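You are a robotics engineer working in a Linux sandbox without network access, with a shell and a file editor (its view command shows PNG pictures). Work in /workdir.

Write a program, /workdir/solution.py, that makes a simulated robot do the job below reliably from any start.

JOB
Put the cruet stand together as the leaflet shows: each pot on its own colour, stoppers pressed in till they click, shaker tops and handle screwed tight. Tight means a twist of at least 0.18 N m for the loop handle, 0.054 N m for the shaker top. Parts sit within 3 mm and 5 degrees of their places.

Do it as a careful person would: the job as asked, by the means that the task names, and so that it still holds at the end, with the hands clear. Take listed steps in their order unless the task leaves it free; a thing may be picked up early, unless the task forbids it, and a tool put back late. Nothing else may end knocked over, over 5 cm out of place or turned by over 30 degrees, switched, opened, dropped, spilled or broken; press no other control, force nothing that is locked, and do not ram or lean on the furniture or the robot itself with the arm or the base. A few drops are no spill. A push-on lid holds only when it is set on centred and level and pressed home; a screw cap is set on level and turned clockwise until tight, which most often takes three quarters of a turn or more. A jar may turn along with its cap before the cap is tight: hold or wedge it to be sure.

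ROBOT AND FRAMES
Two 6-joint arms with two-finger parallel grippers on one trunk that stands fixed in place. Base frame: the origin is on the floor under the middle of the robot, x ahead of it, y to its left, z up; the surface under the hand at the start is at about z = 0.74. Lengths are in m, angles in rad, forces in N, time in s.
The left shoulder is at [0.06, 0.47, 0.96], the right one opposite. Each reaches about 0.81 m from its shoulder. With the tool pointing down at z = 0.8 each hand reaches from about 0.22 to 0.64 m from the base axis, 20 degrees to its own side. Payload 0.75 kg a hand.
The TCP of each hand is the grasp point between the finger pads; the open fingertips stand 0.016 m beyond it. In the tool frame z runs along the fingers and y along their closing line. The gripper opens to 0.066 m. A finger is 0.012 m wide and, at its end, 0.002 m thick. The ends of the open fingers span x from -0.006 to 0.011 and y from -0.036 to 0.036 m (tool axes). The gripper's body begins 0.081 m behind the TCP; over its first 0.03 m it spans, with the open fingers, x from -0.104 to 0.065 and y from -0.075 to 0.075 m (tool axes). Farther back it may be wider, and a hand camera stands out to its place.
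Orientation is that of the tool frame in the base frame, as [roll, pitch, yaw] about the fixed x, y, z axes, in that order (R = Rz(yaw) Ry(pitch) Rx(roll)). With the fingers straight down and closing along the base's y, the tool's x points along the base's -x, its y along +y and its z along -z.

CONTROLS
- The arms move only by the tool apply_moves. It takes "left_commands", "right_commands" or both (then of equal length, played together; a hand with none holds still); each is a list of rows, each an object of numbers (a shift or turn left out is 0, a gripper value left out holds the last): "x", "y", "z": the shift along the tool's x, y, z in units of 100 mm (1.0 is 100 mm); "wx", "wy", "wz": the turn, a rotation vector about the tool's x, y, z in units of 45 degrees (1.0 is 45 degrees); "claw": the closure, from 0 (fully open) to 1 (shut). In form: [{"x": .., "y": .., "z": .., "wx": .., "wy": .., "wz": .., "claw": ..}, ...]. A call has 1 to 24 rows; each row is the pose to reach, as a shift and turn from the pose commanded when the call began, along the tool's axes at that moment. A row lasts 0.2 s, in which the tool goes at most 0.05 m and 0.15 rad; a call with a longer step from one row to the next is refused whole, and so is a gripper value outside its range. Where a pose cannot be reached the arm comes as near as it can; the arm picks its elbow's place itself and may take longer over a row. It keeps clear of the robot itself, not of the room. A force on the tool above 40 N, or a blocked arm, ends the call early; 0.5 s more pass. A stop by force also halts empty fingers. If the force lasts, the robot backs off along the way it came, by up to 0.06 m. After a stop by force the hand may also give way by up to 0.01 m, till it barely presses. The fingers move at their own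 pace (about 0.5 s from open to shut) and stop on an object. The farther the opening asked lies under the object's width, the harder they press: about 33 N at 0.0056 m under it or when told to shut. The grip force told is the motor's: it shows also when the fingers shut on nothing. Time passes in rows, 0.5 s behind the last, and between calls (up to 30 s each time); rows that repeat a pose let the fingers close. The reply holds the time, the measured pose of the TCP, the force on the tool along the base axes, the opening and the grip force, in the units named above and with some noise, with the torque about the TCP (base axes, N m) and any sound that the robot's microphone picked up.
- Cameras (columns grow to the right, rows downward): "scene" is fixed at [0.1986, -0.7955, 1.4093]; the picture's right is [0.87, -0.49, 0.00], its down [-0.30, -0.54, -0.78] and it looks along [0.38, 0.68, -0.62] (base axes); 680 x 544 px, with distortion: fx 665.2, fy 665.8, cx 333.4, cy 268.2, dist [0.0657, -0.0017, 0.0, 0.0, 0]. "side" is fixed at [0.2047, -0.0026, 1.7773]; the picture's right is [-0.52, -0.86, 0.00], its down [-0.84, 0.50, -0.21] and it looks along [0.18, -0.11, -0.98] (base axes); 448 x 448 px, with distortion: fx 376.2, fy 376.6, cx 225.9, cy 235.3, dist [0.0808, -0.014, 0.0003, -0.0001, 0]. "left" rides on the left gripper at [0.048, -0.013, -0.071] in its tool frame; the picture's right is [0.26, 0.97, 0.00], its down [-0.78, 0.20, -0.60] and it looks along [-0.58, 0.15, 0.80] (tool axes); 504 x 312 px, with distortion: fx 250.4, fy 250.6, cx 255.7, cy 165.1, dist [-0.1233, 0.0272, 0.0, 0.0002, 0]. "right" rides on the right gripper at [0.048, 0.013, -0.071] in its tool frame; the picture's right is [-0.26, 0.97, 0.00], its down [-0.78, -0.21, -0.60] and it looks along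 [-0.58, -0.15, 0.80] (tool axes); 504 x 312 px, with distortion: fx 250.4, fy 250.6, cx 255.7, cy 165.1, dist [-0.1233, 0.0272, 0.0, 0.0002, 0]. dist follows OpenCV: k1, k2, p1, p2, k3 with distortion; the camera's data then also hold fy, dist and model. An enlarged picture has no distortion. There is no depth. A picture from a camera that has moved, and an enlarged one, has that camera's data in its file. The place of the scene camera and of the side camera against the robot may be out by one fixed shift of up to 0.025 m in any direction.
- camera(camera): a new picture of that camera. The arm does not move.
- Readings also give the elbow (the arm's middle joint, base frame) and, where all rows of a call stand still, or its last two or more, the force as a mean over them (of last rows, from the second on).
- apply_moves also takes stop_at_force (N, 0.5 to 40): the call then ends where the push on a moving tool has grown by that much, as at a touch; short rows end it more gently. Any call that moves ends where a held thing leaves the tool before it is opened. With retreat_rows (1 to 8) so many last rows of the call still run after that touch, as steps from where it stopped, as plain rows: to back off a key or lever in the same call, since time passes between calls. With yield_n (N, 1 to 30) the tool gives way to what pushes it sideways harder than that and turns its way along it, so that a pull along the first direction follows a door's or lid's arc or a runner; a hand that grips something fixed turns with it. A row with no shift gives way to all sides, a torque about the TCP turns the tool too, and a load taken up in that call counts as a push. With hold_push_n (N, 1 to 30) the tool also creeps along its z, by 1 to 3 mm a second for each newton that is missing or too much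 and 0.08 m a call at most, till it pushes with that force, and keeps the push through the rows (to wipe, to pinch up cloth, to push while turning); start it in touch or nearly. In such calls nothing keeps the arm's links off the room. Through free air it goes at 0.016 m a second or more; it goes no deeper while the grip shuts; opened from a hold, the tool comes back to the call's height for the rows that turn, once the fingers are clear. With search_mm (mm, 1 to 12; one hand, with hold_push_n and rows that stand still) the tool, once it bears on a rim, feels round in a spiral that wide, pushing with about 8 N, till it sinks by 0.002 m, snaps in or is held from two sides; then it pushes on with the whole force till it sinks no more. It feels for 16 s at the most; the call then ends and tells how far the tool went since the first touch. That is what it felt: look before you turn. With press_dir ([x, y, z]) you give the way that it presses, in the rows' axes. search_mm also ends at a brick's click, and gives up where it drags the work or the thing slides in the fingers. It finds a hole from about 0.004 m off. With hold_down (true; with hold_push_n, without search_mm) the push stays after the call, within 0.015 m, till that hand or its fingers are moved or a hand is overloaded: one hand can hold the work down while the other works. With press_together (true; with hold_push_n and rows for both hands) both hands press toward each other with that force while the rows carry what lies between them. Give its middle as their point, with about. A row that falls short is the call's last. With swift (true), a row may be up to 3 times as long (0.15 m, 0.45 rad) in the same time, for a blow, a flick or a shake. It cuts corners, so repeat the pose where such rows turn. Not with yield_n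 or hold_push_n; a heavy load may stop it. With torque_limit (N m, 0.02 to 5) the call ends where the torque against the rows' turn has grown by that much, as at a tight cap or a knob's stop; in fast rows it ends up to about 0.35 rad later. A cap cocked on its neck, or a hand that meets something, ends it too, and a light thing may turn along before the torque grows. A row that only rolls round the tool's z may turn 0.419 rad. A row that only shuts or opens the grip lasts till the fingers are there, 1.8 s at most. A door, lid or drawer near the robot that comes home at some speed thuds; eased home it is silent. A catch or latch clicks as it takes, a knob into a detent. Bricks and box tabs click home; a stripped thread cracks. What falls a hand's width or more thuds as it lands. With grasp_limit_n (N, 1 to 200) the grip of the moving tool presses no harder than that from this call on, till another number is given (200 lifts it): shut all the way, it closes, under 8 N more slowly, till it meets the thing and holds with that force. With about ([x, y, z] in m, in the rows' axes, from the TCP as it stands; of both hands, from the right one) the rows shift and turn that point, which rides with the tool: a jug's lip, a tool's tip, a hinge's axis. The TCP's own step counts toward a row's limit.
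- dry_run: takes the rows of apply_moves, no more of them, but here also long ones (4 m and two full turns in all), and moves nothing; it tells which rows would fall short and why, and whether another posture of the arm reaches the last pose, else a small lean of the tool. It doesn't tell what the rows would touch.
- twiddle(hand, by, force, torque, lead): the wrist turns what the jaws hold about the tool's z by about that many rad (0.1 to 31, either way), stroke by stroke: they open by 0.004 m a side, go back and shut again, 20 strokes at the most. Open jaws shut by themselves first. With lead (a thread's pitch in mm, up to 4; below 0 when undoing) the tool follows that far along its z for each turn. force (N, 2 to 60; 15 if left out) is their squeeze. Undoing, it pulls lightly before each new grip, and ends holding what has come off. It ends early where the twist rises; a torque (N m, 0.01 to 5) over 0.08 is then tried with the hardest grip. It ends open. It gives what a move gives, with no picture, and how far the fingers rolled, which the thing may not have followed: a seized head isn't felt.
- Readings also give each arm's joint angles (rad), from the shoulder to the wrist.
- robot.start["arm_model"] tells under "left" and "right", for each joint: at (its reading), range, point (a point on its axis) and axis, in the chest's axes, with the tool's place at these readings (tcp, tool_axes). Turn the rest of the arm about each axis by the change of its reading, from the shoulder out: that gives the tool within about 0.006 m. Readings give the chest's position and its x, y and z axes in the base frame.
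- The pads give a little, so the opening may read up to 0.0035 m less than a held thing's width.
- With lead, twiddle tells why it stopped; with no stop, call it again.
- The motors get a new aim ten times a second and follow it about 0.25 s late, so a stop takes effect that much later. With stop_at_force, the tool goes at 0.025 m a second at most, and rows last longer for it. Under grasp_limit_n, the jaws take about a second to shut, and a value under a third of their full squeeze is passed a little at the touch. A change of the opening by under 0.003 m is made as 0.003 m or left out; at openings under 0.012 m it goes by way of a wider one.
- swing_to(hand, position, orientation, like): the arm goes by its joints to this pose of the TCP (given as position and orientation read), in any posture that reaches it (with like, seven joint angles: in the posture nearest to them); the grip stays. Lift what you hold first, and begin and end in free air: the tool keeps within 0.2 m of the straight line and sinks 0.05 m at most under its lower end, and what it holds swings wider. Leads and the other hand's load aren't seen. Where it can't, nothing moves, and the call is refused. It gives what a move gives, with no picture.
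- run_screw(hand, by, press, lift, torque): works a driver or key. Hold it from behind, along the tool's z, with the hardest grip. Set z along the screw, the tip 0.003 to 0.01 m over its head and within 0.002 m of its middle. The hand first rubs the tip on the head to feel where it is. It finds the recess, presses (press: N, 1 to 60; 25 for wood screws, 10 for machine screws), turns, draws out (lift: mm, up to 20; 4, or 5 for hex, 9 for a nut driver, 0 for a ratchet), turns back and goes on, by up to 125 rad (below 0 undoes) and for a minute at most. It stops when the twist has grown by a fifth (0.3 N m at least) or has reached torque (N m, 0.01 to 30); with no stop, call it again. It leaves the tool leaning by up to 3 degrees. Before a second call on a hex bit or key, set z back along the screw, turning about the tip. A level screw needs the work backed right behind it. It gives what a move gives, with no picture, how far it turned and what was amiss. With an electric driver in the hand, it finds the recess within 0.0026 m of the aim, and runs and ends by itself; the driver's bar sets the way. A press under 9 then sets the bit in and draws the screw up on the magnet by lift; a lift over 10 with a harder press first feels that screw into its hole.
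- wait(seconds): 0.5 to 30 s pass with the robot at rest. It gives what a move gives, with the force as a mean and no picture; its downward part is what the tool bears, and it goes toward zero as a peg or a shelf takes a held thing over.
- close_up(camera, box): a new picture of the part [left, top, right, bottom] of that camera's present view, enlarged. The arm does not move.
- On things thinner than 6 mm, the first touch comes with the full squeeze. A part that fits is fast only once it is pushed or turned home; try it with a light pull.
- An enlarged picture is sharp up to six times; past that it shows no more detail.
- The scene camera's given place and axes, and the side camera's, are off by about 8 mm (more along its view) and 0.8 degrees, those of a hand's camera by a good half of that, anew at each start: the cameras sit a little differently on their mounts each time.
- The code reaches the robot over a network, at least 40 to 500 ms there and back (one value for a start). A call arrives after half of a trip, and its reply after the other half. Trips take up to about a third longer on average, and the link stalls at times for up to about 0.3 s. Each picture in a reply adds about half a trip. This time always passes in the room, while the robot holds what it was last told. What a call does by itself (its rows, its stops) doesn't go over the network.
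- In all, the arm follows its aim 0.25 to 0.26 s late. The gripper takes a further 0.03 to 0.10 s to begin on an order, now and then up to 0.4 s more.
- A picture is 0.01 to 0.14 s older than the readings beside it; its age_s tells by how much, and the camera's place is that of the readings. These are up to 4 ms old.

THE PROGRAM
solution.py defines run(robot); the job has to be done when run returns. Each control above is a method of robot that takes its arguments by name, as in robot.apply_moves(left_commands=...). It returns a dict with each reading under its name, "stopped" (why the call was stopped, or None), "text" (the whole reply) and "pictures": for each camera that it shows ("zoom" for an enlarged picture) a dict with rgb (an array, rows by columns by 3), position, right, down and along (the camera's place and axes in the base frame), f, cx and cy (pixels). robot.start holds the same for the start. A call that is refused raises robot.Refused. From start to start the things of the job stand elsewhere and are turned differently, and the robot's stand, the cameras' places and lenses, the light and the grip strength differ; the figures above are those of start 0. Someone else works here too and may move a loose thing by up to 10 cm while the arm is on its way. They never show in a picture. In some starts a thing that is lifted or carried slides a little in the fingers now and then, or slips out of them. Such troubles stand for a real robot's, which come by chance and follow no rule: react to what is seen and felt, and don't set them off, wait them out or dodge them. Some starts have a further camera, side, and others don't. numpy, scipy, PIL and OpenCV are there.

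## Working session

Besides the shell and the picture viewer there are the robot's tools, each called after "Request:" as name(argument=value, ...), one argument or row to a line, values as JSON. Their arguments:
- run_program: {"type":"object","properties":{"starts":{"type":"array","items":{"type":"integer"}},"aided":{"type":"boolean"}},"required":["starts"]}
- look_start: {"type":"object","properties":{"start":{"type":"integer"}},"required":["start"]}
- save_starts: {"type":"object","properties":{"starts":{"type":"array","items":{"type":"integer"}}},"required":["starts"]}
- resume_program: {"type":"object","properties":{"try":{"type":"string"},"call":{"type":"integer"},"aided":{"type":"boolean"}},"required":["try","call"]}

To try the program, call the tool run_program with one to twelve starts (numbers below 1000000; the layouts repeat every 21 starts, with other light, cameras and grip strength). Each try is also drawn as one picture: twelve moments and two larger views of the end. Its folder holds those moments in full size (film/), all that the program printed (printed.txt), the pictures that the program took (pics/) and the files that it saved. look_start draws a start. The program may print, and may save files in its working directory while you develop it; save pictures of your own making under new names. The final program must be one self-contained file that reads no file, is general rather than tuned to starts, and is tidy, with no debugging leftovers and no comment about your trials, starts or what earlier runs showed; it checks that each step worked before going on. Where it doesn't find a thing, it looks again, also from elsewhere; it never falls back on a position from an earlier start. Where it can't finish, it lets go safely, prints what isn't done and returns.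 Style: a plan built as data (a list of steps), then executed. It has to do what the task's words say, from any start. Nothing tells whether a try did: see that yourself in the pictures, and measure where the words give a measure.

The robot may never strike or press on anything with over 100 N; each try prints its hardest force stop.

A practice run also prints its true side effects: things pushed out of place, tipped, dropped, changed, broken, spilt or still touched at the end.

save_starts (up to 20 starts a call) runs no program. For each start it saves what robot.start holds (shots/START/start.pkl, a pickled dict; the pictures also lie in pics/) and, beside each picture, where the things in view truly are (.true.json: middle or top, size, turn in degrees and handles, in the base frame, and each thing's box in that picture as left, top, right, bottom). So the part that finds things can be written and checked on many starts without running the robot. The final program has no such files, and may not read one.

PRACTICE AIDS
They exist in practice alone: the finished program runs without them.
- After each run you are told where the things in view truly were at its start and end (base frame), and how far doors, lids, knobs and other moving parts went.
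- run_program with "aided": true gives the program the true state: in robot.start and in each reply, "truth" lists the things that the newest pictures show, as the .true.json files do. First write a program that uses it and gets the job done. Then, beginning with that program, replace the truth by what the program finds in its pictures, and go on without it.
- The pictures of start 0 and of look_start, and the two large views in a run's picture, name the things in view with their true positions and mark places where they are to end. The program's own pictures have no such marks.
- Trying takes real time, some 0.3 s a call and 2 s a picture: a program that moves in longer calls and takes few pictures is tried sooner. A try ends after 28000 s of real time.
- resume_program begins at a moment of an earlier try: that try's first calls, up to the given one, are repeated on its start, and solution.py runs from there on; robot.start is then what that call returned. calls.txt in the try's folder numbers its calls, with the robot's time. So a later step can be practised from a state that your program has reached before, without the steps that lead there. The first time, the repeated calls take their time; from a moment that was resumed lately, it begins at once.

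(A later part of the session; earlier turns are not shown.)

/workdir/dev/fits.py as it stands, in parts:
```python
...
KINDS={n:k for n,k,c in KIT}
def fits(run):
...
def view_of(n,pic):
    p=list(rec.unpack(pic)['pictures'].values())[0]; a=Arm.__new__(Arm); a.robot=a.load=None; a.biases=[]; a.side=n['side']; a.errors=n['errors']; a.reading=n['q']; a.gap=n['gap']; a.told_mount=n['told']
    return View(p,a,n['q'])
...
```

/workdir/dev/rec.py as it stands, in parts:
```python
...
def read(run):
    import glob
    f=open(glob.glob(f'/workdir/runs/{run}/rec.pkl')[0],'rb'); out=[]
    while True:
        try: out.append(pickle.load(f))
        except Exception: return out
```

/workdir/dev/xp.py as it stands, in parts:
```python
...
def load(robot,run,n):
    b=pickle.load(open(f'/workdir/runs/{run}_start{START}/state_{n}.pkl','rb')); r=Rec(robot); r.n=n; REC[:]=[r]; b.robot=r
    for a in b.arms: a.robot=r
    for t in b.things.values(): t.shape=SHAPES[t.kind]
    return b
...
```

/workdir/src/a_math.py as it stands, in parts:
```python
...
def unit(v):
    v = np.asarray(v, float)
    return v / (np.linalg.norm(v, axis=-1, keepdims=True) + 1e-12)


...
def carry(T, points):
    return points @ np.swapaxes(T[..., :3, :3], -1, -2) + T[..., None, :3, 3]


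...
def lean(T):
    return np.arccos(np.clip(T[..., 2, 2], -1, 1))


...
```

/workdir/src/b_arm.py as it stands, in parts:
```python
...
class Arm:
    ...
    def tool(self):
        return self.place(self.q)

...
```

View /workdir/tmp/m.png

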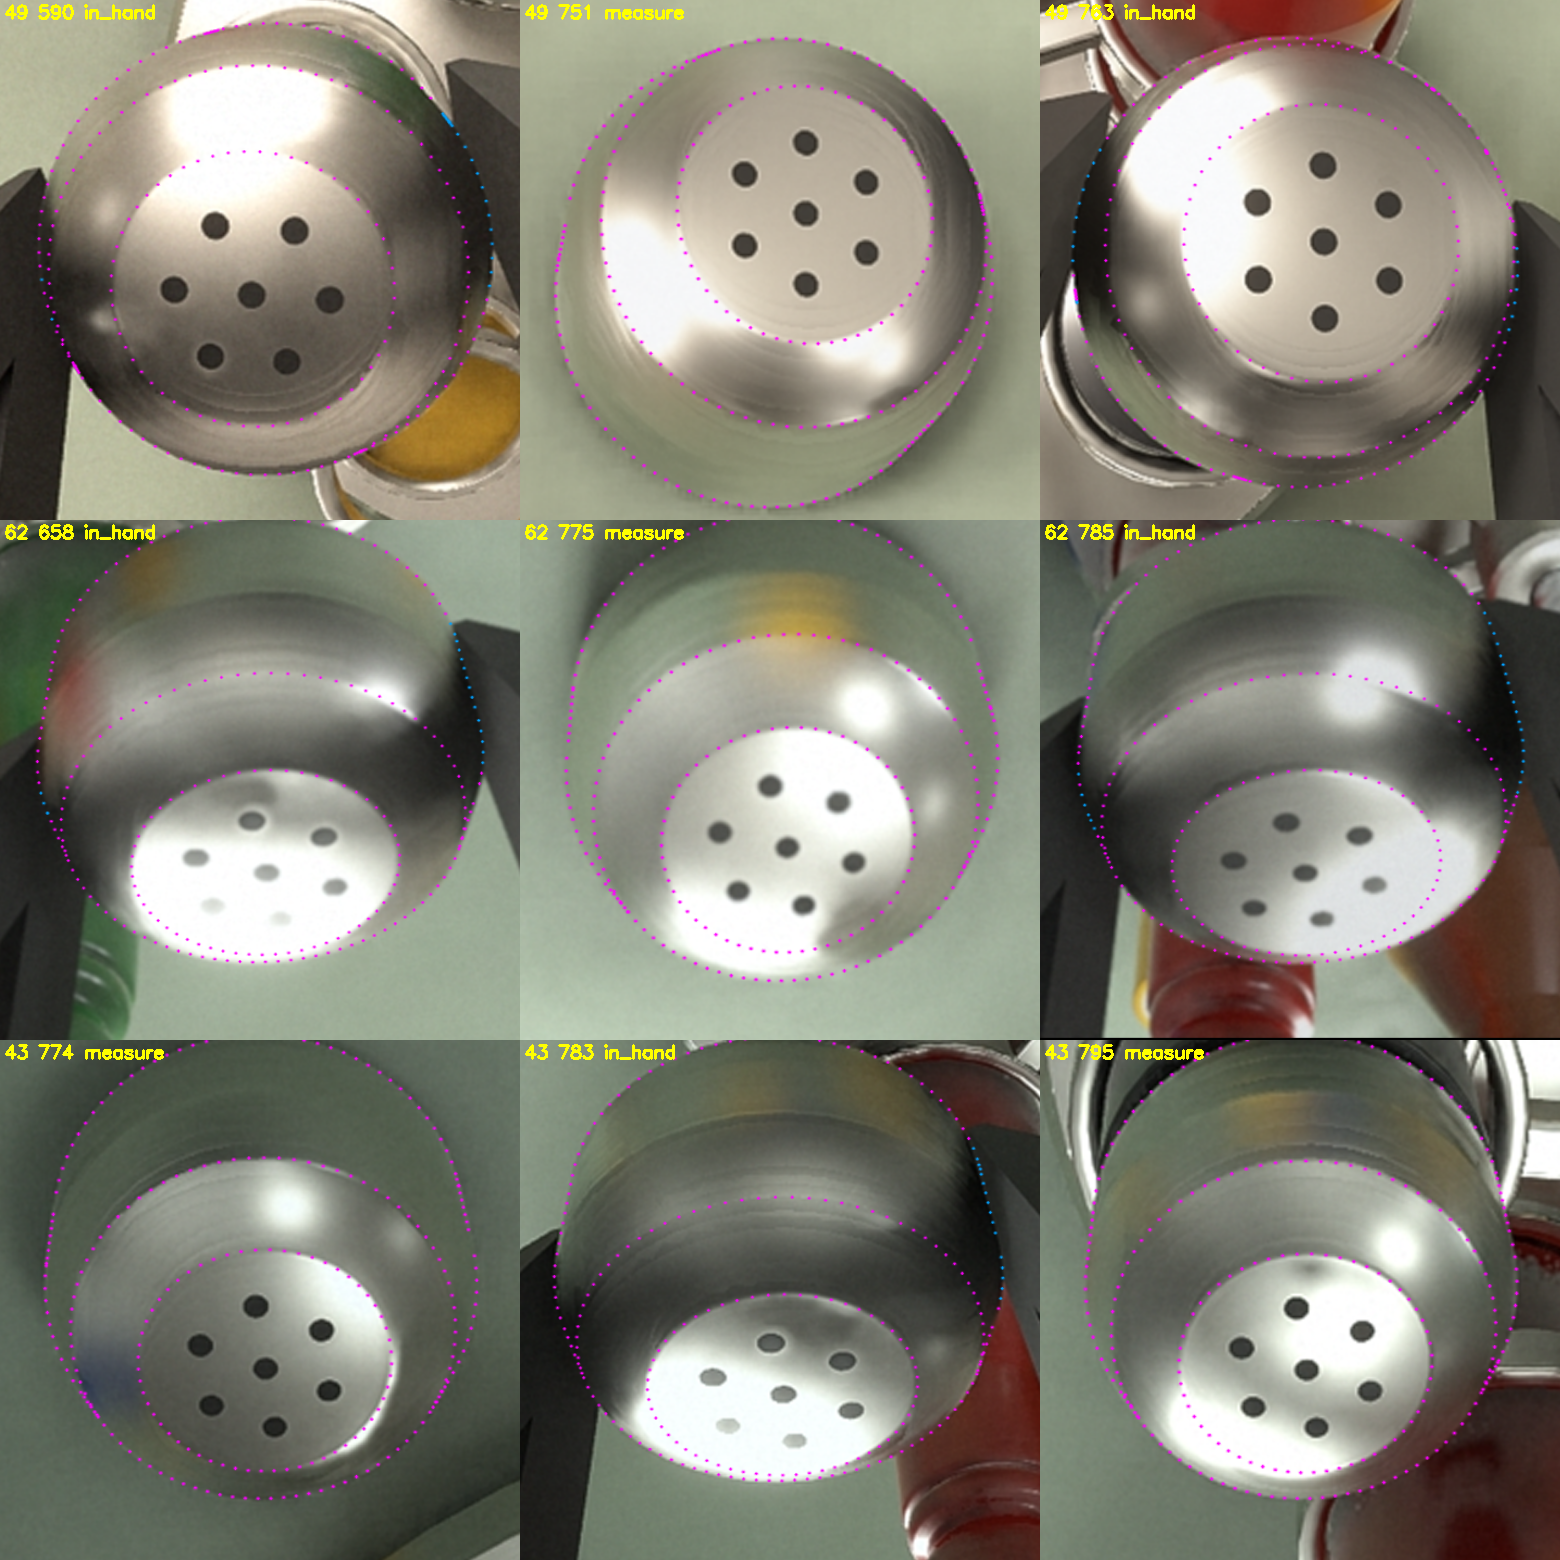

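```bash
cd /workdir && python3 - <<'EOF'
import json,glob,numpy as np,collections,pickle
D=collections.defaultdict(list)
for s in range(21):
    seen={}
    for f in glob.glob(f'shots/{s}/pics/*.true.json'):
        t=json.load(open(f))
        for x in (t if isinstance(t,list) else t.get('things',t)): seen[x['name']]=x
    for n,x in seen.items():
        c=np.array(x['centre']); D[n].append((round(min(np.hypot(c[0]-.06,c[1]-y) for y in(.47,-.47)),3),s))
for n,v in D.items(): print(n,sorted(v,reverse=True)[:5])
st=pickle.load(open('shots/0/start.pkl','rb'))
print([ (j['range']) for j in st['arm_model']['left']['joints']] if 'joints' in st['arm_model']['left'] else st['arm_model']['left'])
EOF
tail -12 runs/026_start48/log.txt | cut -c1-200; grep -n "calibrate" runs/026_start48/log.txt | cut -c1-500
```

```text
cruet base [(np.float64(0.705), 8), (np.float64(0.687), 17), (np.float64(0.685), 0), (np.float64(0.674), 9), (np.float64(0.664), 1)]
spacer collar [(np.float64(0.732), 6), (np.float64(0.69), 15), (np.float64(0.683), 17), (np.float64(0.643), 18), (np.float64(0.631), 2)]
ring gallery [(np.float64(0.666), 1), (np.float64(0.633), 7), (np.float64(0.628), 10), (np.float64(0.62), 13), (np.float64(0.619), 14)]
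oil cruet [(np.float64(0.702), 12), (np.float64(0.702), 10), (np.float64(0.69), 17), (np.float64(0.685), 5), (np.float64(0.677), 4)]
vinegar cruet [(np.float64(0.77), 20), (np.float64(0.767), 11), (np.float64(0.733), 14), (np.float64(0.728), 13), (np.float64(0.679), 8)]
sauce cruet [(np.float64(0.769), 11), (np.float64(0.733), 4), (np.float64(0.727), 7), (np.float64(0.681), 13), (np.float64(0.673), 6)]
salt shaker [(np.float64(0.699), 20), (np.float64(0.698), 5), (np.float64(0.687), 2), (np.float64(0.6), 9), (np.float64(0.593), 15)]
mustard crock [(np.float64(0.716), 13), (np.float64(0.618), 9), (np.float64(0.61), 17), (np.float64(0.589), 19), (np.float64(0.574), 16)]
mustard liner [(np.float64(0.701), 16), (np.float64(0.687), 9), (np.float64(0.662), 15), (np.float64(0.655), 12), (np.float64(0.642), 18)]
mustard lid [(np.float64(0.703), 14), (np.float64(0.689), 19), (np.float64(0.67), 10), (np.float64(0.651), 11), (np.float64(0.609), 7)]
pepper shaker [(np.float64(0.736), 9), (np.float64(0.664), 17), (np.float64(0.655), 0), (np.float64(0.651), 3), (np.float64(0.65), 20)]
loop handle [(np.float64(0.561), 19), (np.float64(0.542), 12), (np.float64(0.522), 15), (np.float64(0.519), 5), (np.float64(0.488), 7)]
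oil stopper [(np.float64(0.605), 9), (np.float64(0.543), 7), (np.float64(0.522), 2), (np.float64(0.52), 16), (np.float64(0.502), 4)]
vinegar stopper [(np.float64(0.574), 14), (np.float64(0.564), 6), (np.float64(0.551), 17), (np.float64(0.535), 7), (np.float64(0.53), 19)]
sauce stopper [(np.float64(0.551), 2), (np.float64(0.525), 1), (np.float64(0.523), 3), (np.float64(0.518), 8), (np.float64(0.511), 14)]
shaker top [(np.float64(0.548), 12), (np.float64(0.53), 20), (np.float64(0.521), 17), (np.float64(0.52), 4), (np.float64(0.478), 3)]
{'at': [0.98018, 0.66968, 0.0, 0.71663, -0.00017, 1.77919, 0.97546], 'range': [[-3.05433, 3.05433], [-1.81514, 1.22173], [0.0, 0.0], [0.03491, 3.10669], [-3.05433, 3.05433], [-1.8326, 2.19911], [-3.05433, 3.05433]], 'point': [[0.06, 0.47, -0.0481], [0.06, 0.47, 0.0], [0.06, 0.47, 0.0], [0.1897, 0.2766, 0.1983], [0.2992, 0.1132, 0.235], [0.3539, 0.0316, 0.2533], [0.3525, 0.0337, 0.1486]], 'axis': [[0.0, 0.0, -1.0], [0.8306, 0.5568, 0.0], [0.0, 0.0, 0.0], [0.8306, 0.5568, 0.0], [-0.5474, 0.8165, -0.1835], [0.8306, 0.5568, 0.0002], [0.0131, -0.0199, 0.9997]], 'slides': [False, False, False, False, False, False, False], 'tcp': [0.3513, 0.0356, 0.0536], 'tool_axes': [[-0.9999, 0.0038, 0.0124], [0.004, 0.9998, 0.0198], [-0.0123, 0.0199, -0.9997]]}
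[177 319] plan collar direct inf pick inf put 0.2
[177 319] TROUBLE Trouble('no hand can take the collar and move it as it has to be moved')
[181 324] plan collar direct inf pick inf put 0.2
[181 324] TROUBLE Trouble('no hand can take the collar and move it as it has to be moved')
[185 328] plan collar direct inf pick inf put 0.2
[185 328] TROUBLE Trouble('no hand can take the collar and move it as it has to be moved')
[189 332] plan collar direct inf pick inf put 0.2
[189 332] TROUBLE Trouble('no hand can take the collar and move it as it has to be moved')
[193 336] plan collar direct inf pick inf put 0.2
[193 336] TROUBLE Trouble('no hand can take the collar and move it as it has to be moved')
[197 340] plan collar direct inf pick inf put 0.2
[197 340] TROUBLE Trouble('no hand can take the collar and move it as it has to be moved')
4:[105 162] calibrate [0.72 0.72 0.72 0.76 0.73 0.71 0.62 0.7  0.67 0.64 0.66 0.66] [9.16 2.76 5.49 6.85 1.67 1.   1.57 1.51 0.7  0.98 0.7  0.78] [0.54 0.08 0.74] [  0.78   0.15  -0.11  -2.28  -3.66   0.44 -12.84   1.96   0.13  -3.03   1.57  -6.69   0.18  -0.26  -0.16] [  0.54   0.21   0.21  -1.85  -0.91  -3.55  -1.35   0.92   2.    -1.66  -2.76 -11.49   0.03   0.05   0.01]
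```

```bash
cd /workdir && cat tmp/q.py; cat > tmp/txt.py <<'EOF'
import sys; sys.path[:0]=['/workdir/src','/workdir/dev']
import rec
i=0
for name,k,r in rec.read(sys.argv[1]):
    if name in('note','start') or 'refused' in r: continue
    i+=1
    if int(sys.argv[2])<=i<=int(sys.argv[3]):
        rows=k.get('left_commands') or k.get('right_commands') or []
        print(i,name,len(rows),'|',' '.join(l for l in r['text'].split('\n') if not l.startswith(('left_','right_','chest','clock')))[:400])
EOF
python3 tmp/txt.py 026_start66 281 283; python3 tmp/q.py 026_start66 280 284; grep -n -B12 "drag cost" runs/026_start66/log.txt | cut -c1-200 | grep -v "far\|slid"; echo; python3 tmp/txt.py 026_start49 736 742;  python3 tmp/q.py 026_start49 732 742; echo; grep -B6 -A3 "TROUBLE" runs/026_start62/log.txt | cut -c1-200; python3 tmp/q.py 026_start62 368 376
```

```text
import sys; sys.path[:0]=['/workdir/dev']
from dv import *
L=[l for l in rec.read(sys.argv[1]) if l[0]!='note' and 'refused' not in l[2]]
for i in range(int(sys.argv[2]),int(sys.argv[3])):
    name,k,r=L[i]
    if name!='apply_moves': continue
    h='left' if 'left_commands' in k else 'right'
    print(i,h,np.array(r[h+'_position'])*1e3,r[h+'_force'],r[h+'_torque'],np.array(r[h+'_joint angles']),r[h+'_elbow'],[x for x in r['text'].split('\n') if not x.startswith(('left','right','chest','clock','stopped'))])
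281 apply_moves 1 | left joints allow a turn about the tool's z of: [5.061, -0.873]
282 apply_moves 20 | left joints allow a turn about the tool's z of: [5.411, -0.524]
283 apply_moves 2 | left joints allow a turn about the tool's z of: [5.411, -0.524]
280 left [489.2  71.  777.3] [-5.4, 4.1, 0.8] [0.08, 0.03, 0.04] [0.67 0.92 0.   1.1  0.29 0.95 2.09] [0.2751, 0.2999, 1.0959] []
281 left [489.4  70.6 777.3] [-1.8, 3.0, 3.9] [0.13, 0.11, 0.06] [0.67 0.92 0.   1.1  0.29 0.95 2.09] [0.2751, 0.3, 1.0951] []
282 left [422.1  -2.6 775.4] [2.6, 12.6, 0.1] [0.03, 0.01, 0.03] [0.87 0.91 0.   1.1  0.19 0.87 2.4 ] [0.2372, 0.261, 1.0961] []
283 left [413.4 -10.2 775.4] [3.5, -8.5, -1.3] [0.07, 0.12, -0.11] [0.89 0.91 0.   1.11 0.2  0.86 2.4 ] [0.233, 0.258, 1.097] []
40-[229 379] measure salt shaker sup 0.80 share 1.00  [-0.15 -0.43 -0.17] [-0.27 -0.19  0.07]
41-[231 381] review lid 0.77/1.0
42-[235 386] take salt shaker right miss [-0.33  0.27  0.91] gap 35.0 of 52 at [0.87 0.38 7.1 ] tilt 0 q [58. 33. 95. -0. 52. -4.] [0.6 0.1 6.7]
43-[239 393] in_hand salt shaker sup 0.78 share 0.89 [-0.06  0.71  0.31] [-0.41 -0.42  0.5 ]
44-[247 402] measure salt shaker sup 0.84 share 1.00  [0.54 1.14 0.4 ] [-0.01 -0.23  5.07]
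45-[247 402] plan lid direct inf pick 0.1 put 0.0
46-[247 402]   staged 3.9 [ 0.35 -0.16  0.74]
47-[251 409] measure lid sup 0.87 share 1.00  [-0.62 -0.25  0.08] [-0.   -0.15  0.08]
48-[253 410] review second top 0.60/0.8
49-[258 416] take lid right miss [-0.17 -0.84  0.79] gap 12.5 of 30 at [2.06 1.13 8.22] tilt 0 q [ 47.  37.  95.  -0.  49. -12.] [-0.9 -1.9  2.3]
50-[262 421] in_hand lid sup 0.88 share 0.55 [0.18 0.12 0.07] [-0.33  0.31 -0.02]
51-[270 430] measure lid sup 0.89 share 1.00  [ 0.95 -0.09  0.36] [-0.53  0.07  0.14]
52:[270 430] drag cost 0.3

736 wait 0 | 
737 camera 0 | taken
738 apply_moves 3 | left joints allow a turn about the tool's z of: [0.524, -3.491]
739 apply_moves 1 | left joints allow a turn about the tool's z of: [0.524, -3.491]
740 apply_moves 1 | left joints allow a turn about the tool's z of: [0.524, -3.491]
741 apply_moves 2 | left joints allow a turn about the tool's z of: [0.698, -3.491]
742 apply_moves 3 | left joints allow a turn about the tool's z of: [2.443, -3.491]
732 left [ 290.5  530.9 1081.9] [-1.3, -0.7, 0.2] [-0.01, -0.04, -0.01] [-0.27 -0.39  0.    1.89  0.01  1.65  0.07] [0.002, 0.454, 1.2599] []
733 left [293.3 154.8 807.8] [-0.1, -1.2, 1.6] [0.04, 0.07, 0.0] [ 1.19  0.69  0.    1.58 -0.52  1.41 -0.59] [0.149, 0.2511, 1.1531] []
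738 left [308.9 184.3 771.9] [0.5, -0.9, 1.5] [0.08, 0.03, -0.01] [ 1.13  0.73  0.    1.68 -0.56  1.28 -0.55] [0.1649, 0.2501, 1.1451] []
739 left [308.3 184.6 768.7] [-0.7, 2.5, 1.6] [-0.03, -0.02, -0.01] [ 1.13  0.73  0.    1.68 -0.56  1.28 -0.55] [0.1649, 0.2489, 1.143] []
740 left [308.  183.8 767. ] [-1.7, 1.8, 0.8] [0.08, -0.03, 0.0] [ 1.13  0.73  0.    1.68 -0.56  1.27 -0.55] [0.1652, 0.2481, 1.143] []
741 left [316.1 185.5 762.7] [-1.0, 0.1, 2.2] [0.05, 0.07, 0.03] [ 1.11  0.74  0.    1.68 -0.59  1.25 -0.54] [0.1691, 0.248, 1.1398] []

[364 532] == fit vinegar cruet
[364 532] plan vinegar cruet direct 4.2 pick 2.1 put 0.1
[369 542]     far 0.61 after 0.61
[369 542] measure vinegar cruet sup 0.61 share 1.00  [-2.21 -0.01  0.7 ] [-0.17 -0.06  0.17]
[371 543] review
[375 548] miss [-0.93 -0.41  4.16] [-3.  -1.4  2.6]
[376 549] TROUBLE Trouble('the fingers do not get round the vinegar cruet')
[380 552] plan vinegar cruet direct 4.6 pick 2.1 put 0.1
[386 568] measure vinegar cruet sup 0.73 share 1.00  [0.39 0.33 0.82] [-0.04  0.08  0.22]
[388 570] review
372 right [645.9   6.4 852.5] [-3.5, -3.4, 2.9] [0.02, -0.02, -0.06] [ 0.74  1.11  0.    0.86 -1.75  0.22 -1.32] [0.2779, -0.271, 1.039] []
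373 right [652.7  10.9 838.3] [-3.6, -2.2, 2.8] [0.02, 0.01, 0.07] [ 0.74  1.19  0.    0.76 -1.69  0.22 -1.38] [0.2821, -0.268, 1.017] []
374 right [653.6  10.6 836.7] [-2.6, -2.9, 2.9] [0.03, 0.01, 0.0] [ 0.74  1.19  0.    0.75 -1.65  0.22 -1.42] [0.283, -0.2681, 1.0151] []
375 right [652.8  10.5 834.3] [-3.0, -1.4, 2.6] [-0.01, -0.03, -0.01] [ 0.74  1.2   0.    0.75 -1.58  0.22 -1.48] [0.283, -0.2681, 1.0151] []
```

```bash
cd /workdir && grep -B14 -A10 "Lost('the gallery" runs/026_start47/log.txt | cut -c1-200; OMP_NUM_THREADS=1 python3 dev/fits.py 026_start47 370:450
```

```text
[374 592]   down [-0.5   3.48 31.24] [-0.7 -1.8  5.8]
[379 596] in_hand oil cruet sup 0.82 share 0.60 [ 0.15 -3.2   0.24] [-1.26  1.31 -0.28]
[381 598]     far 0.63 after 0.63
[381 598] measure gallery sup 0.63 share 0.45  [ 0.23 -0.13  0.27] [-0.09  0.03 -0.84]
[386 603] probe [0. 0. 0.] from [0.45 0.52 2.66]
[387 605]   at [ 0.49  2.66 -4.98] [-1.2 -1.2  4.9]
[388 606]   down [ 1.59  5.63 32.16] [-1.2 -2.5  8.7]
[393 610] in_hand oil cruet sup 0.69 share 0.59 [ 0.03 -4.91  0.37] [-1.85  2.04  0.04]
[393 610]     slid sup 0.69 share 0.59 [ 0.03 -4.91  0.37] [-1.85  2.04  0.04]
[395 612]     far 0.64 after 0.64
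[395 612] measure gallery sup 0.64 share 0.47  [-0.17  0.21  0.35] [-0.07  0.04 -2.1 ]
[398 616] probe [0. 0. 0.] from [0.13 0.83 2.55]
[399 617]   at [ 0.14  2.07 -5.94] [-1.7 -1.9  4.1]
[400 618]   down [ 2.89  3.35 30.99] [-1.3  0.1  7.4]
[402 620] TROUBLE Lost('the gallery is not where it was expected')
[409 628] in_hand oil cruet sup 0.60 share 0.58 [-2.46 -2.25 -0.18] [-1.11  1.59 -0.73]
[409 628]     slid sup 0.60 share 0.58 [-2.47 -2.24 -0.2 ] [-1.11  1.59 -0.75]
[417 637] measure oil cruet sup 0.78 share 0.77  [ 1.37 -1.58  1.77] [-0.51 -0.29 -0.55]
[429 662] base 0.25 0.16 0.07 0.06 0.05 0.05 0.05 0.05
[429 662] find_base 0.5753954978743661 [ 0.39 -0.04  0.74] 19.42322789520109
[437 686] inspect gallery 0.60  [ 0.01 -0.47 -0.07] [-0.75  0.04 -2.66]
[437 686] align 5.548213108949949
[441 693]     far 0.65 after 0.65
[441 693] measure gallery sup 0.65 share 0.74  [-0.88 -1.09  0.53] [-0.07 -0.09 -0.  ]
[443 695] review liner 0.70/1.0
```

View /workdir/tmp/m.png

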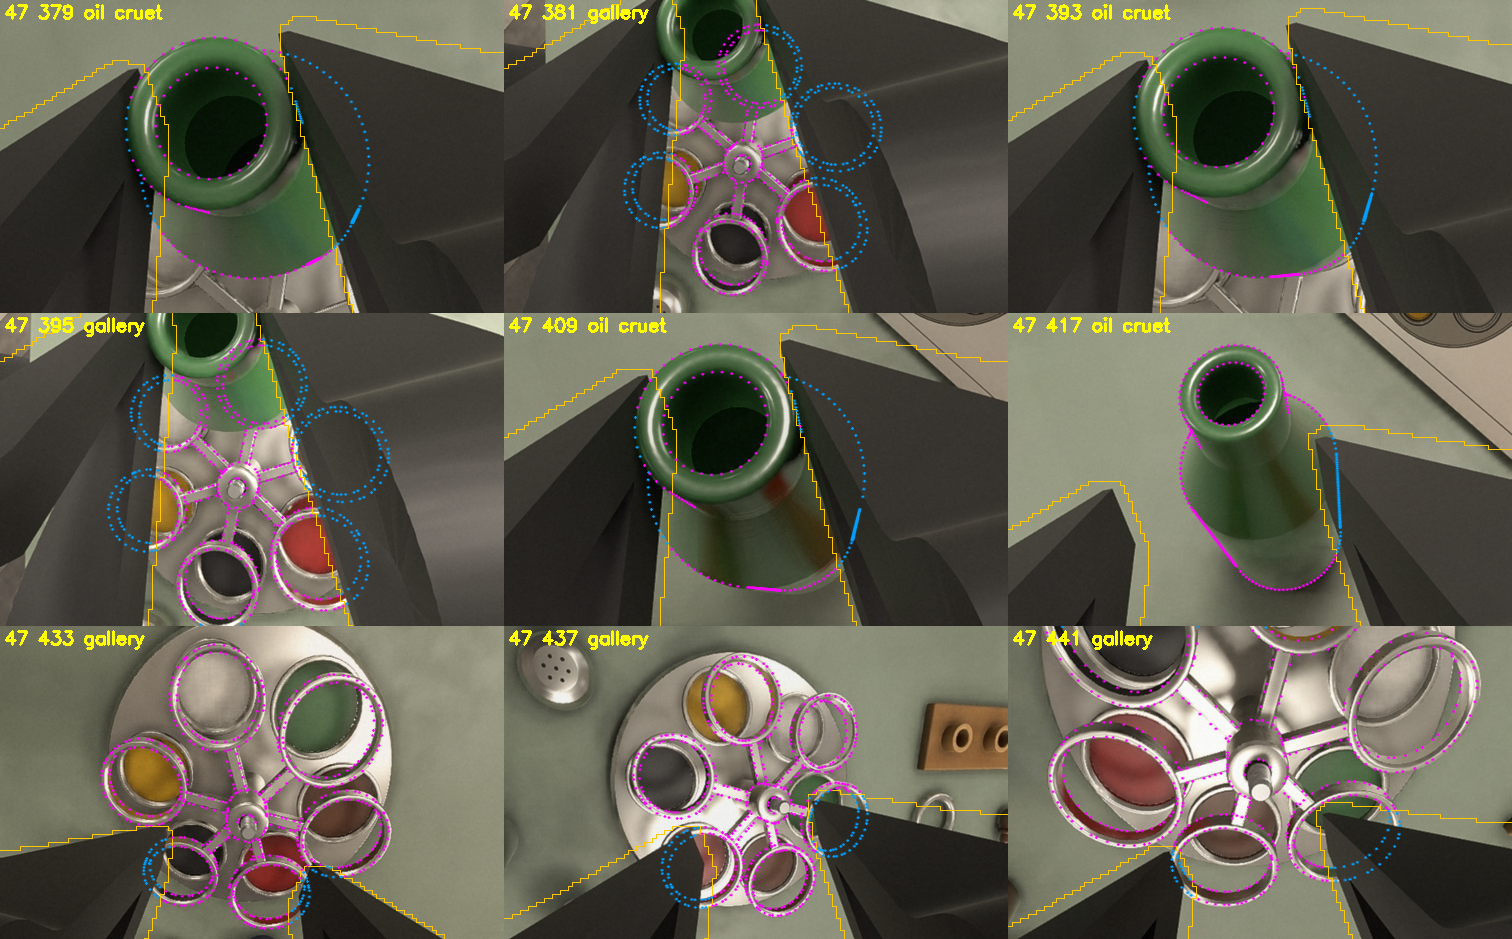

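```bash
cd /workdir && awk '/== fit oil cruet/,/== fit sauce cruet/' runs/026_start47/log.txt | grep -v "far \|slid\|review" | cut -c1-180; for s in 43 49 62; do echo "## $s"; grep -h "  at \|  down \|^.*take \|probe\|in_hand" runs/026_start$s/log.txt | awk '/take oil cruet/,/take oil stopper/' | cut -c1-140; done
```

```text
[335 547] == fit oil cruet
[335 547] plan oil cruet direct 1.1 pick 0.4 put 0.1
[340 556] measure oil cruet sup 0.72 share 1.00  [-0.95 -0.49  1.07] [ 0.1  -0.15 -0.03]
[348 564] take oil cruet right miss [-0.59 -0.54 -0.79] gap 20.3 of 38 at [-1.34  0.6   9.23] tilt 40 q [ 28.  52.  57.  25.  35. 143.] [-4.4 -1.8  2.1]
[352 570] in_hand oil cruet sup 0.79 share 0.66 [-0.27 -1.2   2.33] [ 0.15  0.23 -0.04]
[354 572] measure gallery sup 0.64 share 0.44  [ 0.63 -0.45  0.27] [-0.09  0.02  0.2 ]
[358 576] probe [0. 0. 0.] from [ 0.15 -0.25  2.8 ]
[359 578]   at [ 0.15  1.67 -5.  ] [ 0.  -0.9  3.7]
[360 579]   down [-1.2   2.13 30.79] [-1.7 -2.3  6.9]
[365 583] in_hand oil cruet sup 0.79 share 0.66 [-0.16 -2.71  0.07] [-0.95  1.21 -0.25]
[367 584] measure gallery sup 0.65 share 0.44  [-0.76 -0.37  0.26] [-0.05  0.03 -0.69]
[372 590] probe [0. 0. 0.] from [-0.6  -0.37  1.13]
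[373 591]   at [-0.03  1.   -5.21] [ 0.1 -1.7  2.5]
[374 592]   down [-0.5   3.48 31.24] [-0.7 -1.8  5.8]
[379 596] in_hand oil cruet sup 0.82 share 0.60 [ 0.15 -3.2   0.24] [-1.26  1.31 -0.28]
[381 598] measure gallery sup 0.63 share 0.45  [ 0.23 -0.13  0.27] [-0.09  0.03 -0.84]
[386 603] probe [0. 0. 0.] from [0.45 0.52 2.66]
[387 605]   at [ 0.49  2.66 -4.98] [-1.2 -1.2  4.9]
[388 606]   down [ 1.59  5.63 32.16] [-1.2 -2.5  8.7]
[393 610] in_hand oil cruet sup 0.69 share 0.59 [ 0.03 -4.91  0.37] [-1.85  2.04  0.04]
[395 612] measure gallery sup 0.64 share 0.47  [-0.17  0.21  0.35] [-0.07  0.04 -2.1 ]
[398 616] probe [0. 0. 0.] from [0.13 0.83 2.55]
[399 617]   at [ 0.14  2.07 -5.94] [-1.7 -1.9  4.1]
[400 618]   down [ 2.89  3.35 30.99] [-1.3  0.1  7.4]
[402 620] TROUBLE Lost('the gallery is not where it was expected')
[409 628] in_hand oil cruet sup 0.60 share 0.58 [-2.46 -2.25 -0.18] [-1.11  1.59 -0.73]
[417 637] measure oil cruet sup 0.78 share 0.77  [ 1.37 -1.58  1.77] [-0.51 -0.29 -0.55]
[429 662] base 0.25 0.16 0.07 0.06 0.05 0.05 0.05 0.05
[429 662] find_base 0.5753954978743661 [ 0.39 -0.04  0.74] 19.42322789520109
[437 686] inspect gallery 0.60  [ 0.01 -0.47 -0.07] [-0.75  0.04 -2.66]
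[437 686] align 5.548213108949949
[441 693] measure gallery sup 0.65 share 0.74  [-0.88 -1.09  0.53] [-0.07 -0.09 -0.  ]
[447 700] take gallery right miss [-0.69 -0.31 -0.47] gap 21.3 of 37 at [ 2.35 -0.74  8.97] tilt 10 q [53. 40. 78. -2. 51. 11.] [-3.7 -5.1  1.1]
[454 706] measure gallery sup 0.63 share 0.70  [ 0.1  -0.71  0.45] [ 0.31 -0.44  0.24]
[454 706] align -0.18473704823692158
[454 706] plan oil cruet direct 1.1 pick 0.4 put 0.1
[458 714] measure oil cruet sup 0.72 share 1.00  [-0.19  0.3   1.37] [-0.09 -0.24 -0.61]
[463 720] take oil cruet right miss [ 0.29 -0.66 -0.79] gap 21.3 of 38 at [0.45 0.43 9.64] tilt 40 q [  38.   54.   53.  -28.   40. -135.] [-4.5 -4.5  1.1]
[467 725] in_hand oil cruet sup 0.75 share 0.73 [-2.38  0.12  2.17] [ 0.31 -0.03 -0.09]
[469 727] measure gallery sup 0.72 share 0.19  [-0.62 -0.25 -0.38] [-0.03 -0.02  0.1 ]
[476 734] probe [0. 0. 0.] from [-0.78  0.85  1.01]
[477 735]   at [ 1.35  3.78 -5.67] [-0.9 -0.4  2.2]
[482 740]     push 8 [1.05 2.38 1.92] [3.  4.8 6.4]
[482 740]   down [-1.02  1.15  1.96] [3.  4.8 6.4]
[488 746] measure oil cruet sup 0.80 share 0.67  [0.35 0.53 1.78] [ 0.92  0.61 -2.17]
[488 746] sits oil cruet [-0.35  1.31  1.79] 1.1
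[488 746] == fit vinegar cruet
[488 746] plan vinegar cruet direct 0.6 pick 0.1 put 0.1
[492 751] measure vinegar cruet sup 0.81 share 1.00  [-0.93 -0.63  0.76] [-0.03 -0.11 -0.04]
[499 758] take vinegar cruet right miss [1.13 0.3  0.2 ] gap 20.6 of 38 at [0.47 0.32 9.96] tilt 30 q [  40.   41.   74.  -27.   44. -124.] [-4.2 -3.5  2.9]
[504 770] in_hand vinegar cruet sup 0.80 share 0.82 [-0.19 -1.19  2.13] [ 0.12  0.03 -1.12]
[506 772] measure gallery sup 0.72 share 0.23  [ 0.34  1.39 -0.3 ] [-0.03 -0.03  0.51]
[511 777] probe [0. 0. 0.] from [ 0.17 -1.13  0.55]
[512 779]   at [ 0.55 -0.76 -7.46] [0.7 0.2 1.2]
[517 784]     push 8 [ 0.77 -0.6   1.52] [0.3 0.4 9.4]
[517 784]   down [ 0.07 -0.63  1.51] [0.3 0.4 9.4]
[523 789] measure vinegar cruet sup 0.82 share 0.78  [ 1.55 -0.97  1.62] [-0.34  0.14  1.33]
[523 789] sits vinegar cruet [ 1.87 -1.1   1.63] 0.4
[523 789] == fit sauce cruet
## 43
[142 258] take oil cruet right miss [ 0.21 -0.04  1.65] gap 20.7 of 38 at [ 0.69 -0.48  7.37] tilt 0 q [34. 40. 70. -0. 70.  3.] [-1.6 -1.9 
[146 262] in_hand oil cruet sup 0.63 share 0.84 [ 0.32 -0.15 -0.01] [-0.07 -0.35 -0.09]
[163 283] take crock right miss [ 0.14 -0.91  0.53] gap 34.7 of 52 at [ 1.74 -0.55  8.05] tilt 0 q [45. 38. 85. -0. 56.  3.] [-0.6  1.2  6.4
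[167 290] in_hand crock sup 0.89 share 0.87 [-0.12  0.09 -0.22] [ 0.17 -0.18 -1.25]
[187 316] take base right miss [-0.68 -0.68 -1.09] gap 7.6 of 24 at [-0.1   0.66  9.38] tilt 30 q [  48.   59.   52.  -23.   45. -134.] [0.7
[217 370] take collar right miss [-0.09 -0.98  0.06] gap 18.5 of 36 at [0.32 0.24 8.5 ] tilt 40 q [  60.   64.   49.  -25.   30. -143.] [-1.
[221 375] in_hand collar sup 0.82 share 0.72 [-1.33  0.17  0.8 ] [ 0.25  0.08 -0.19]
[225 379] probe [0. 0. 0.] from [ 0.3  -0.02  5.  ]
[228 382]   at [-1.02 -0.18 -4.34] [3.3 1.  2. ]
[235 389]   down [-0.66  0.69  0.47] [-2.5 -2.9  3.3]
[253 418] take gallery left miss [-0.47  0.87 -0.48] gap 21.0 of 37 at [-0.29 -0.42  8.41] tilt 40 q [-29.  57.  64.  32.  23. 135.] [-3.1  
[258 431] in_hand gallery sup 0.64 share 0.53 [ 0.92 -0.38  0.83] [-0.26 -0.27  0.14]
[265 439] probe [0. 0. 0.] from [-0.51  0.43  3.47]
[266 440]   at [-0.19  0.06 -6.26] [-0.4 -1.2 -0.4]
[270 445]   down [0.25 0.3  1.14] [ 2.6 -4.7  4.5]
[290 474] take gallery right miss [0.14 0.09 2.8 ] gap 21.0 of 37 at [0.96 0.17 6.3 ] tilt 0 q [41. 47. 65.  0. 67. 37.] [-2.7 -3.3  1.5]
[306 497] take oil cruet right miss [0.93 0.12 1.15] gap 21.3 of 38 at [-0.12  1.49  7.47] tilt 10 q [ 31.  24. 100. -11.  51.  58.] [-0.9  
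[310 503] in_hand oil cruet sup 0.71 share 0.85 [ 1.48  1.13 -0.5 ] [-0.53 -1.29  0.4 ]
[315 508] probe [0. 0. 0.] from [0.33 0.1  5.38]
[317 510]   at [ 0.32 -0.05 -9.49] [-0.6  0.   1.1]
[320 514]   down [ 0.84 -0.3   1.62] [ 0.  -0.1  5.5]
[336 534] take vinegar cruet right miss [-1.04 -0.51  1.29] gap 21.3 of 38 at [-0.91 -0.84  7.86] tilt 30 q [ 21.  42.  72.  26.  44. 127.] 
[340 538] in_hand vinegar cruet sup 0.75 share 0.82 [ 1.32 -0.13  0.74] [-0.45 -0.59  0.  ]
[347 545] probe [0. 0. 0.] from [0.59 0.03 3.4 ]
[348 547]   at [-0.06 -0.22 -8.82] [-0.1 -0.6  0.7]
[351 550]   down [0.23 1.   1.3 ] [0.  0.5 2.8]
[367 569] take sauce cruet right miss [ 0.46 -0.71 -0.09] gap 20.4 of 38 at [ 1.45 -0.82  8.93] tilt 10 q [24. 31. 87.  1. 52. -5.] [-0.2  0
[371 574] in_hand sauce cruet sup 0.73 share 0.82 [ 0.56 -0.06 -0.07] [-0.01 -0.35 -0.21]
[379 582] probe [0. 0. 0.] from [ 2.58 -0.08  4.35]
[382 584]   at [-1.27 -3.68 -6.47] [-5.9 -3.   0.5]
[387 590]   down [-0.12  1.06  0.19] [0.9 1.8 4.9]
[406 619] take oil stopper left miss [-1.27 -0.   -0.39] gap 19.3 of 37 at [ 1.56 -1.63 17.05] tilt 80 q [-28.  33. 102. -13.  36.  41.] [ 0
## 49
[309 444] take oil cruet right miss [-0.05  0.71 -1.73] gap 21.1 of 38 at [ 1.19  1.39 10.15] tilt 10 q [24. 49. 54.  1. 67. -4.] [-3.3 -0.3
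[313 449] in_hand oil cruet sup 0.78 share 0.84 [-0.42  0.39  1.85] [ 0.4   0.03 -0.12]
[319 454] probe [0. 0. 0.] from [0.55 0.28 5.43]
[321 456]   at [ 0.86  0.12 -7.74] [1.1 0.3 0.5]
[324 459]   down [0.1  1.33 1.44] [-1.3 -1.3  4.3]
[339 473] take vinegar cruet right miss [ 0.7  -0.5   0.51] gap 22.3 of 38 at [1.07 0.58 7.83] tilt 0 q [28. 26. 96.  0. 58. -0.] [0.5 1.  6
[343 477] in_hand vinegar cruet sup 0.76 share 0.83 [0.14 0.14 0.24] [ 0.02 -0.06  0.07]
[350 483] probe [0. 0. 0.] from [-0.14 -0.41  0.36]
[351 484]   at [ 0.94  0.27 -7.36] [0.3 0.6 0.1]
[354 487]   down [1.36 0.36 1.79] [0.2 0.2 4.8]
[370 506] take sauce cruet right miss [-0.11  0.93  0.39] gap 20.5 of 38 at [-0.68 -0.    9.14] tilt 50 q [  33.   59.   48.  -25.   25. -14
[375 518] in_hand sauce cruet sup 0.73 share 0.58 [-0.39 -0.46  1.93] [ 0.35 -0.12 -0.79]
[379 522] probe [0. 0. 0.] from [-0.03 -0.1   3.7 ]
[380 523]   at [-0.21 -0.62 -9.49] [ 1.4 -0.1  1.1]
[383 526]   down [0.85 0.18 1.28] [-0.3 -3.   6.1]
[400 547] take oil stopper left miss [-0.23 -0.67 -2.52] gap 18.3 of 36 at [ 4.04  2.39 10.3 ] tilt 70 q [-53.  48.  76. -22.  41.  57.] [-3
## 62
[341 508] take oil cruet right miss [-0.61 -0.46 -1.71] gap 20.4 of 38 at [ 3.2   0.63 10.65] tilt 10 q [66. 37. 76.  1. 57. -4.] [-2.1 -5.5
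[345 513] in_hand oil cruet sup 0.71 share 0.83 [0.53 1.59 1.33] [ 0.08  0.49 -0.15]
[354 522] probe [0. 0. 0.] from [-0.17  1.08  1.4 ]
[355 523]   at [ 0.38  1.4  -6.69] [-0.1  0.5  1.1]
[358 527]   down [-0.77  0.74  1.75] [-0.2 -0.9  5.1]
[393 575] take vinegar cruet left miss [ 0.72 -0.71  0.9 ] gap 20.8 of 38 at [ 1.75 -0.43  8.69] tilt 60 q [ -36.   67.   38.  -22.   16. -1
[397 581] in_hand vinegar cruet sup 0.83 share 0.54 [-0.96  0.37  1.59] [-0.13  0.41 -0.84]
[403 587] probe [0. 0. 0.] from [-0.87 -0.23  5.91]
[405 589]   at [-0.94  0.06 -8.8 ] [0.5 0.6 0.6]
[408 592]   down [-0.83 -0.7   2.58] [-2.9  2.7  3.5]
[424 614] take sauce cruet right miss [ 0.15 -0.63 -0.22] gap 21.8 of 38 at [ 1.82 -0.49  8.81] tilt 0 q [ 52.  17. 111.   0.  53.   2.] [-0
[428 618] in_hand sauce cruet sup 0.76 share 0.83 [0.65 0.76 0.63] [ 0.14 -0.01 -0.04]
[437 627] probe [0. 0. 0.] from [-1.82 -2.59  1.42]
[438 628]   at [-1.81  0.02 -7.88] [0.6 0.7 1. ]
[441 632]   down [-0.95 -0.64  2.04] [ 0.9 -0.5  5.3]
[461 658] take oil stopper left miss [0.25 0.61 0.19] gap 18.5 of 28 at [ 1.48 -0.62 12.37] tilt 70 q [-61.  37. 100.  36.  42. -75.] [-1.9 
```

```bash
cd /workdir && cat > tmp/t3.py <<'EOF'
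import sys; sys.path[:0]=['/workdir/src','/workdir/dev']
from fits import *
import collections
for run in ('026_start43','026_start47','026_start49','026_start62','026_start66'):
    F=fits(run); out=collections.defaultdict(list); last=None
    for n,pic in F:
        if n.get('how') in('in_hand','measure') and n.get('sup',0)>.55:
            v=view_of(n,pic); sh=SHAPES[KINDS[n['name']]]
            from g_hands import GRIP
            p=np.array([[0,0,GRIP[KINDS[n['name']]][0]*MM]])
            d=(carry(n['pose'],p)-carry(n['prior'],p))[0]
            if n['how']=='in_hand' and last and last['how']=='measure' and last['name']==n['name'] and abs(last['pose'][2,3]-TABLE)<.004 and lean(last['pose'])<.1:
                ray=unit(carry(n['pose'],p)[0]-v.eye)
                out[n['side']].append(np.r_[d@v.tool[:3,:3]*1e3, d@ray*1e3,d[2]*1e3,(last['pose'][2,3]-TABLE)*1e3, (np.pi-lean(v.tool))/DEG, np.linalg.norm((last['q'][1:3])*0)+last['q'][1]/DEG])
                out[n['side']+'n'].append(n['name'])
        last=n
    for s in('left','right'):
        if out[s]:
            print(run,s)
            for a,nm in zip(out[s],out[s+'n']): print('   ',a,nm)
            print('  mean',np.mean(out[s],0))
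EOF
OMP_NUM_THREADS=1 python3 tmp/t3.py
```

```text
026_start43 left
    [ 0.99 -0.78 -0.24 -0.81  0.83  0.49 39.97 45.53] gallery
  mean [ 0.99 -0.78 -0.24 -0.81  0.83  0.49 39.97 45.53]
026_start43 right
    [ 0.26  0.11  0.01 -0.15 -0.01 -0.1   0.4  36.59] oil cruet
    [ 0.35 -0.05  0.21  0.01 -0.22 -0.71  0.32 32.56] crock
    [-0.54  0.09 -1.5  -0.97  0.8   0.55 40.08 50.36] collar
    [ 0.65 -0.07  0.42  0.02 -0.52  0.27  9.99 16.83] oil cruet
    [ 0.75  0.02 -0.41 -0.74  0.73  0.4  29.89 33.22] vinegar cruet
    [ 0.09 -0.03  0.06  0.01 -0.08  0.   10.61 25.41] sauce cruet
    [ 0.89 -0.07 -0.1  -0.55  0.11 -0.39  0.59 17.24] salt shaker
    [ 0.76 -0.02  0.96  0.46 -1.08 -1.17 10.79 47.73] pepper shaker
    [-0.72  0.04 -1.43 -0.83  1.11  0.75 19.86 41.8 ] first top
    [-0.29  0.1  -0.61 -0.38  0.65  0.09 10.18 29.19] second top
    [ 0.14  0.01  0.23  0.12 -0.23 -0.57  0.12 20.2 ] crock
    [ 0.32  0.05 -0.5  -0.59  0.5   0.12  0.13 16.8 ] liner
    [ 0.15 -0.03  0.07 -0.01 -0.07 -0.89  0.32 28.1 ] lid
  mean [ 0.22  0.01 -0.2  -0.28  0.13 -0.13 10.25 30.46]
026_start47 left
    [ 0.85  0.13 -1.33 -1.55  1.58  0.14 30.11 31.6 ] collar
    [ 0.67 -0.56 -0.32 -0.68  0.53  0.02 20.1  36.42] gallery
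    [ 0.06  0.07 -0.7  -0.62  0.63  0.05 30.01 53.24] salt shaker
  mean [ 0.53 -0.12 -0.78 -0.95  0.91  0.07 26.74 40.42]
026_start47 right
    [-0.02 -0.36 -2.23 -1.79  2.23  1.04  0.14 27.29] second top
    [ 0.7   0.05 -2.47 -2.45  2.33  1.46 40.69 40.72] oil cruet
    [-0.46  0.04 -3.19 -2.46  2.17  1.37 39.47 42.59] oil cruet
    [ 0.08  0.05 -2.42 -2.1   2.13  1.62 30.24 32.95] vinegar cruet
    [ 0.2   0.02 -2.84 -2.49  2.55  1.73 30.36 41.94] sauce cruet
    [-1.45 -0.   -1.83 -0.83  1.83  0.21  0.18 25.18] pepper shaker
    [-0.16  0.04 -2.13 -1.71  1.95  0.84 19.89 26.56] first top
    [-0.33  0.08 -2.28 -1.77  2.28  1.16  0.01 24.93] second top
  mean [-0.18 -0.01 -2.42 -1.95  2.18  1.18 20.12 32.77]
026_start49 left
    [ 0.65 -0.53  0.67  0.18 -0.1  -0.03 39.66 45.73] gallery
    [ 1.35 -0.03 -1.29 -1.78  1.85  1.05 39.58 24.1 ] second top
  mean [ 1.   -0.28 -0.31 -0.8   0.88  0.51 39.62 34.91]
026_start49 right
    [ 0.17  0.93 -1.14 -1.17  1.13  0.38  0.25 35.01] collar
    [ 0.37 -0.05 -1.51 -1.46  1.51  0.48  0.11 23.39] salt shaker
    [-0.13  0.02 -1.28 -1.03  1.28  0.61  9.96 30.86] collar
    [ 0.07 -0.07 -1.9  -1.65  1.86  1.1   9.68 43.78] oil cruet
    [-0.09  0.05 -0.24 -0.16  0.24  0.89  0.06 20.98] vinegar cruet
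    [ 1.02 -0.   -1.8  -2.05  1.94  0.46 50.19 45.85] sauce cruet
    [-0.33 -0.08 -1.53 -1.15  1.57  0.79 10.56 40.04] salt shaker
    [ 0.26 -0.05 -1.27 -1.21  1.27  0.34  0.17  9.67] pepper shaker
    [ 0.35 -0.05 -1.71 -1.62  1.73  1.1  20.05 44.85] first top
    [-0.07 -0.05 -1.17 -0.94  1.17  0.73  0.36 15.55] crock
    [ 0.89  0.05 -1.72 -1.92  1.94  0.89 29.54 45.93] liner
    [ 0.72  0.1  -2.01 -2.09  2.1   1.01 30.45 39.29] lid
  mean [ 0.27  0.07 -1.44 -1.37  1.48  0.73 13.45 32.93]
026_start62 left
    [ 0.49 -0.38  0.01 -0.27  0.23  0.15 29.6  34.36] gallery
    [ 1.36  0.29 -0.82 -1.33  1.58  0.82 59.82 51.7 ] vinegar cruet
    [ 0.82  0.08 -0.53 -0.84  0.94  0.43 40.61 46.34] salt shaker
  mean [ 0.89 -0.   -0.45 -0.81  0.92  0.47 43.34 44.13]
026_start62 right
    [-1.16 -0.16 -1.2  -0.4   1.39  0.35 10.35 30.87] lid
    [-0.78  0.12 -1.1  -0.51  1.1   0.31  0.13 37.55] collar
    [-0.28  0.07 -1.78 -1.37  1.78  0.66  0.13 36.78] collar
    [-1.86 -0.06 -1.01  0.08  1.32  0.09 10.23 31.63] oil cruet
    [-0.81 -0.05 -0.63 -0.11  0.63  0.65  0.23 11.22] sauce cruet
    [ 0.43  0.04 -1.56 -1.54  1.57  0.64 29.44 45.14] pepper shaker
    [ 0.4   0.08 -1.87 -1.8   1.78  0.64  9.04 44.86] first top
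    [-1.66  0.1  -3.75 -2.28  3.98  1.92 10.32 49.05] second top
    [ 0.14 -0.24 -1.87 -1.6   1.87  0.57  0.07 42.34] crock
    [-2.61 -0.03 -1.72 -0.01  2.14  1.   10.   26.98] liner
    [ 0.02  0.08 -1.37 -1.18  1.37 -0.08  0.14 28.5 ] lid
  mean [-0.74 -0.01 -1.62 -0.98  1.72  0.61  7.28 34.99]
026_start66 right
    [ 0.05  1.16 -0.31 -0.43  0.31 -0.26  0.23 26.48] salt shaker
    [-0.25 -0.23 -0.07  0.08  0.07  0.12  0.76 29.91] lid
  mean [-0.1   0.46 -0.19 -0.18  0.19 -0.07  0.49 28.2 ]
```

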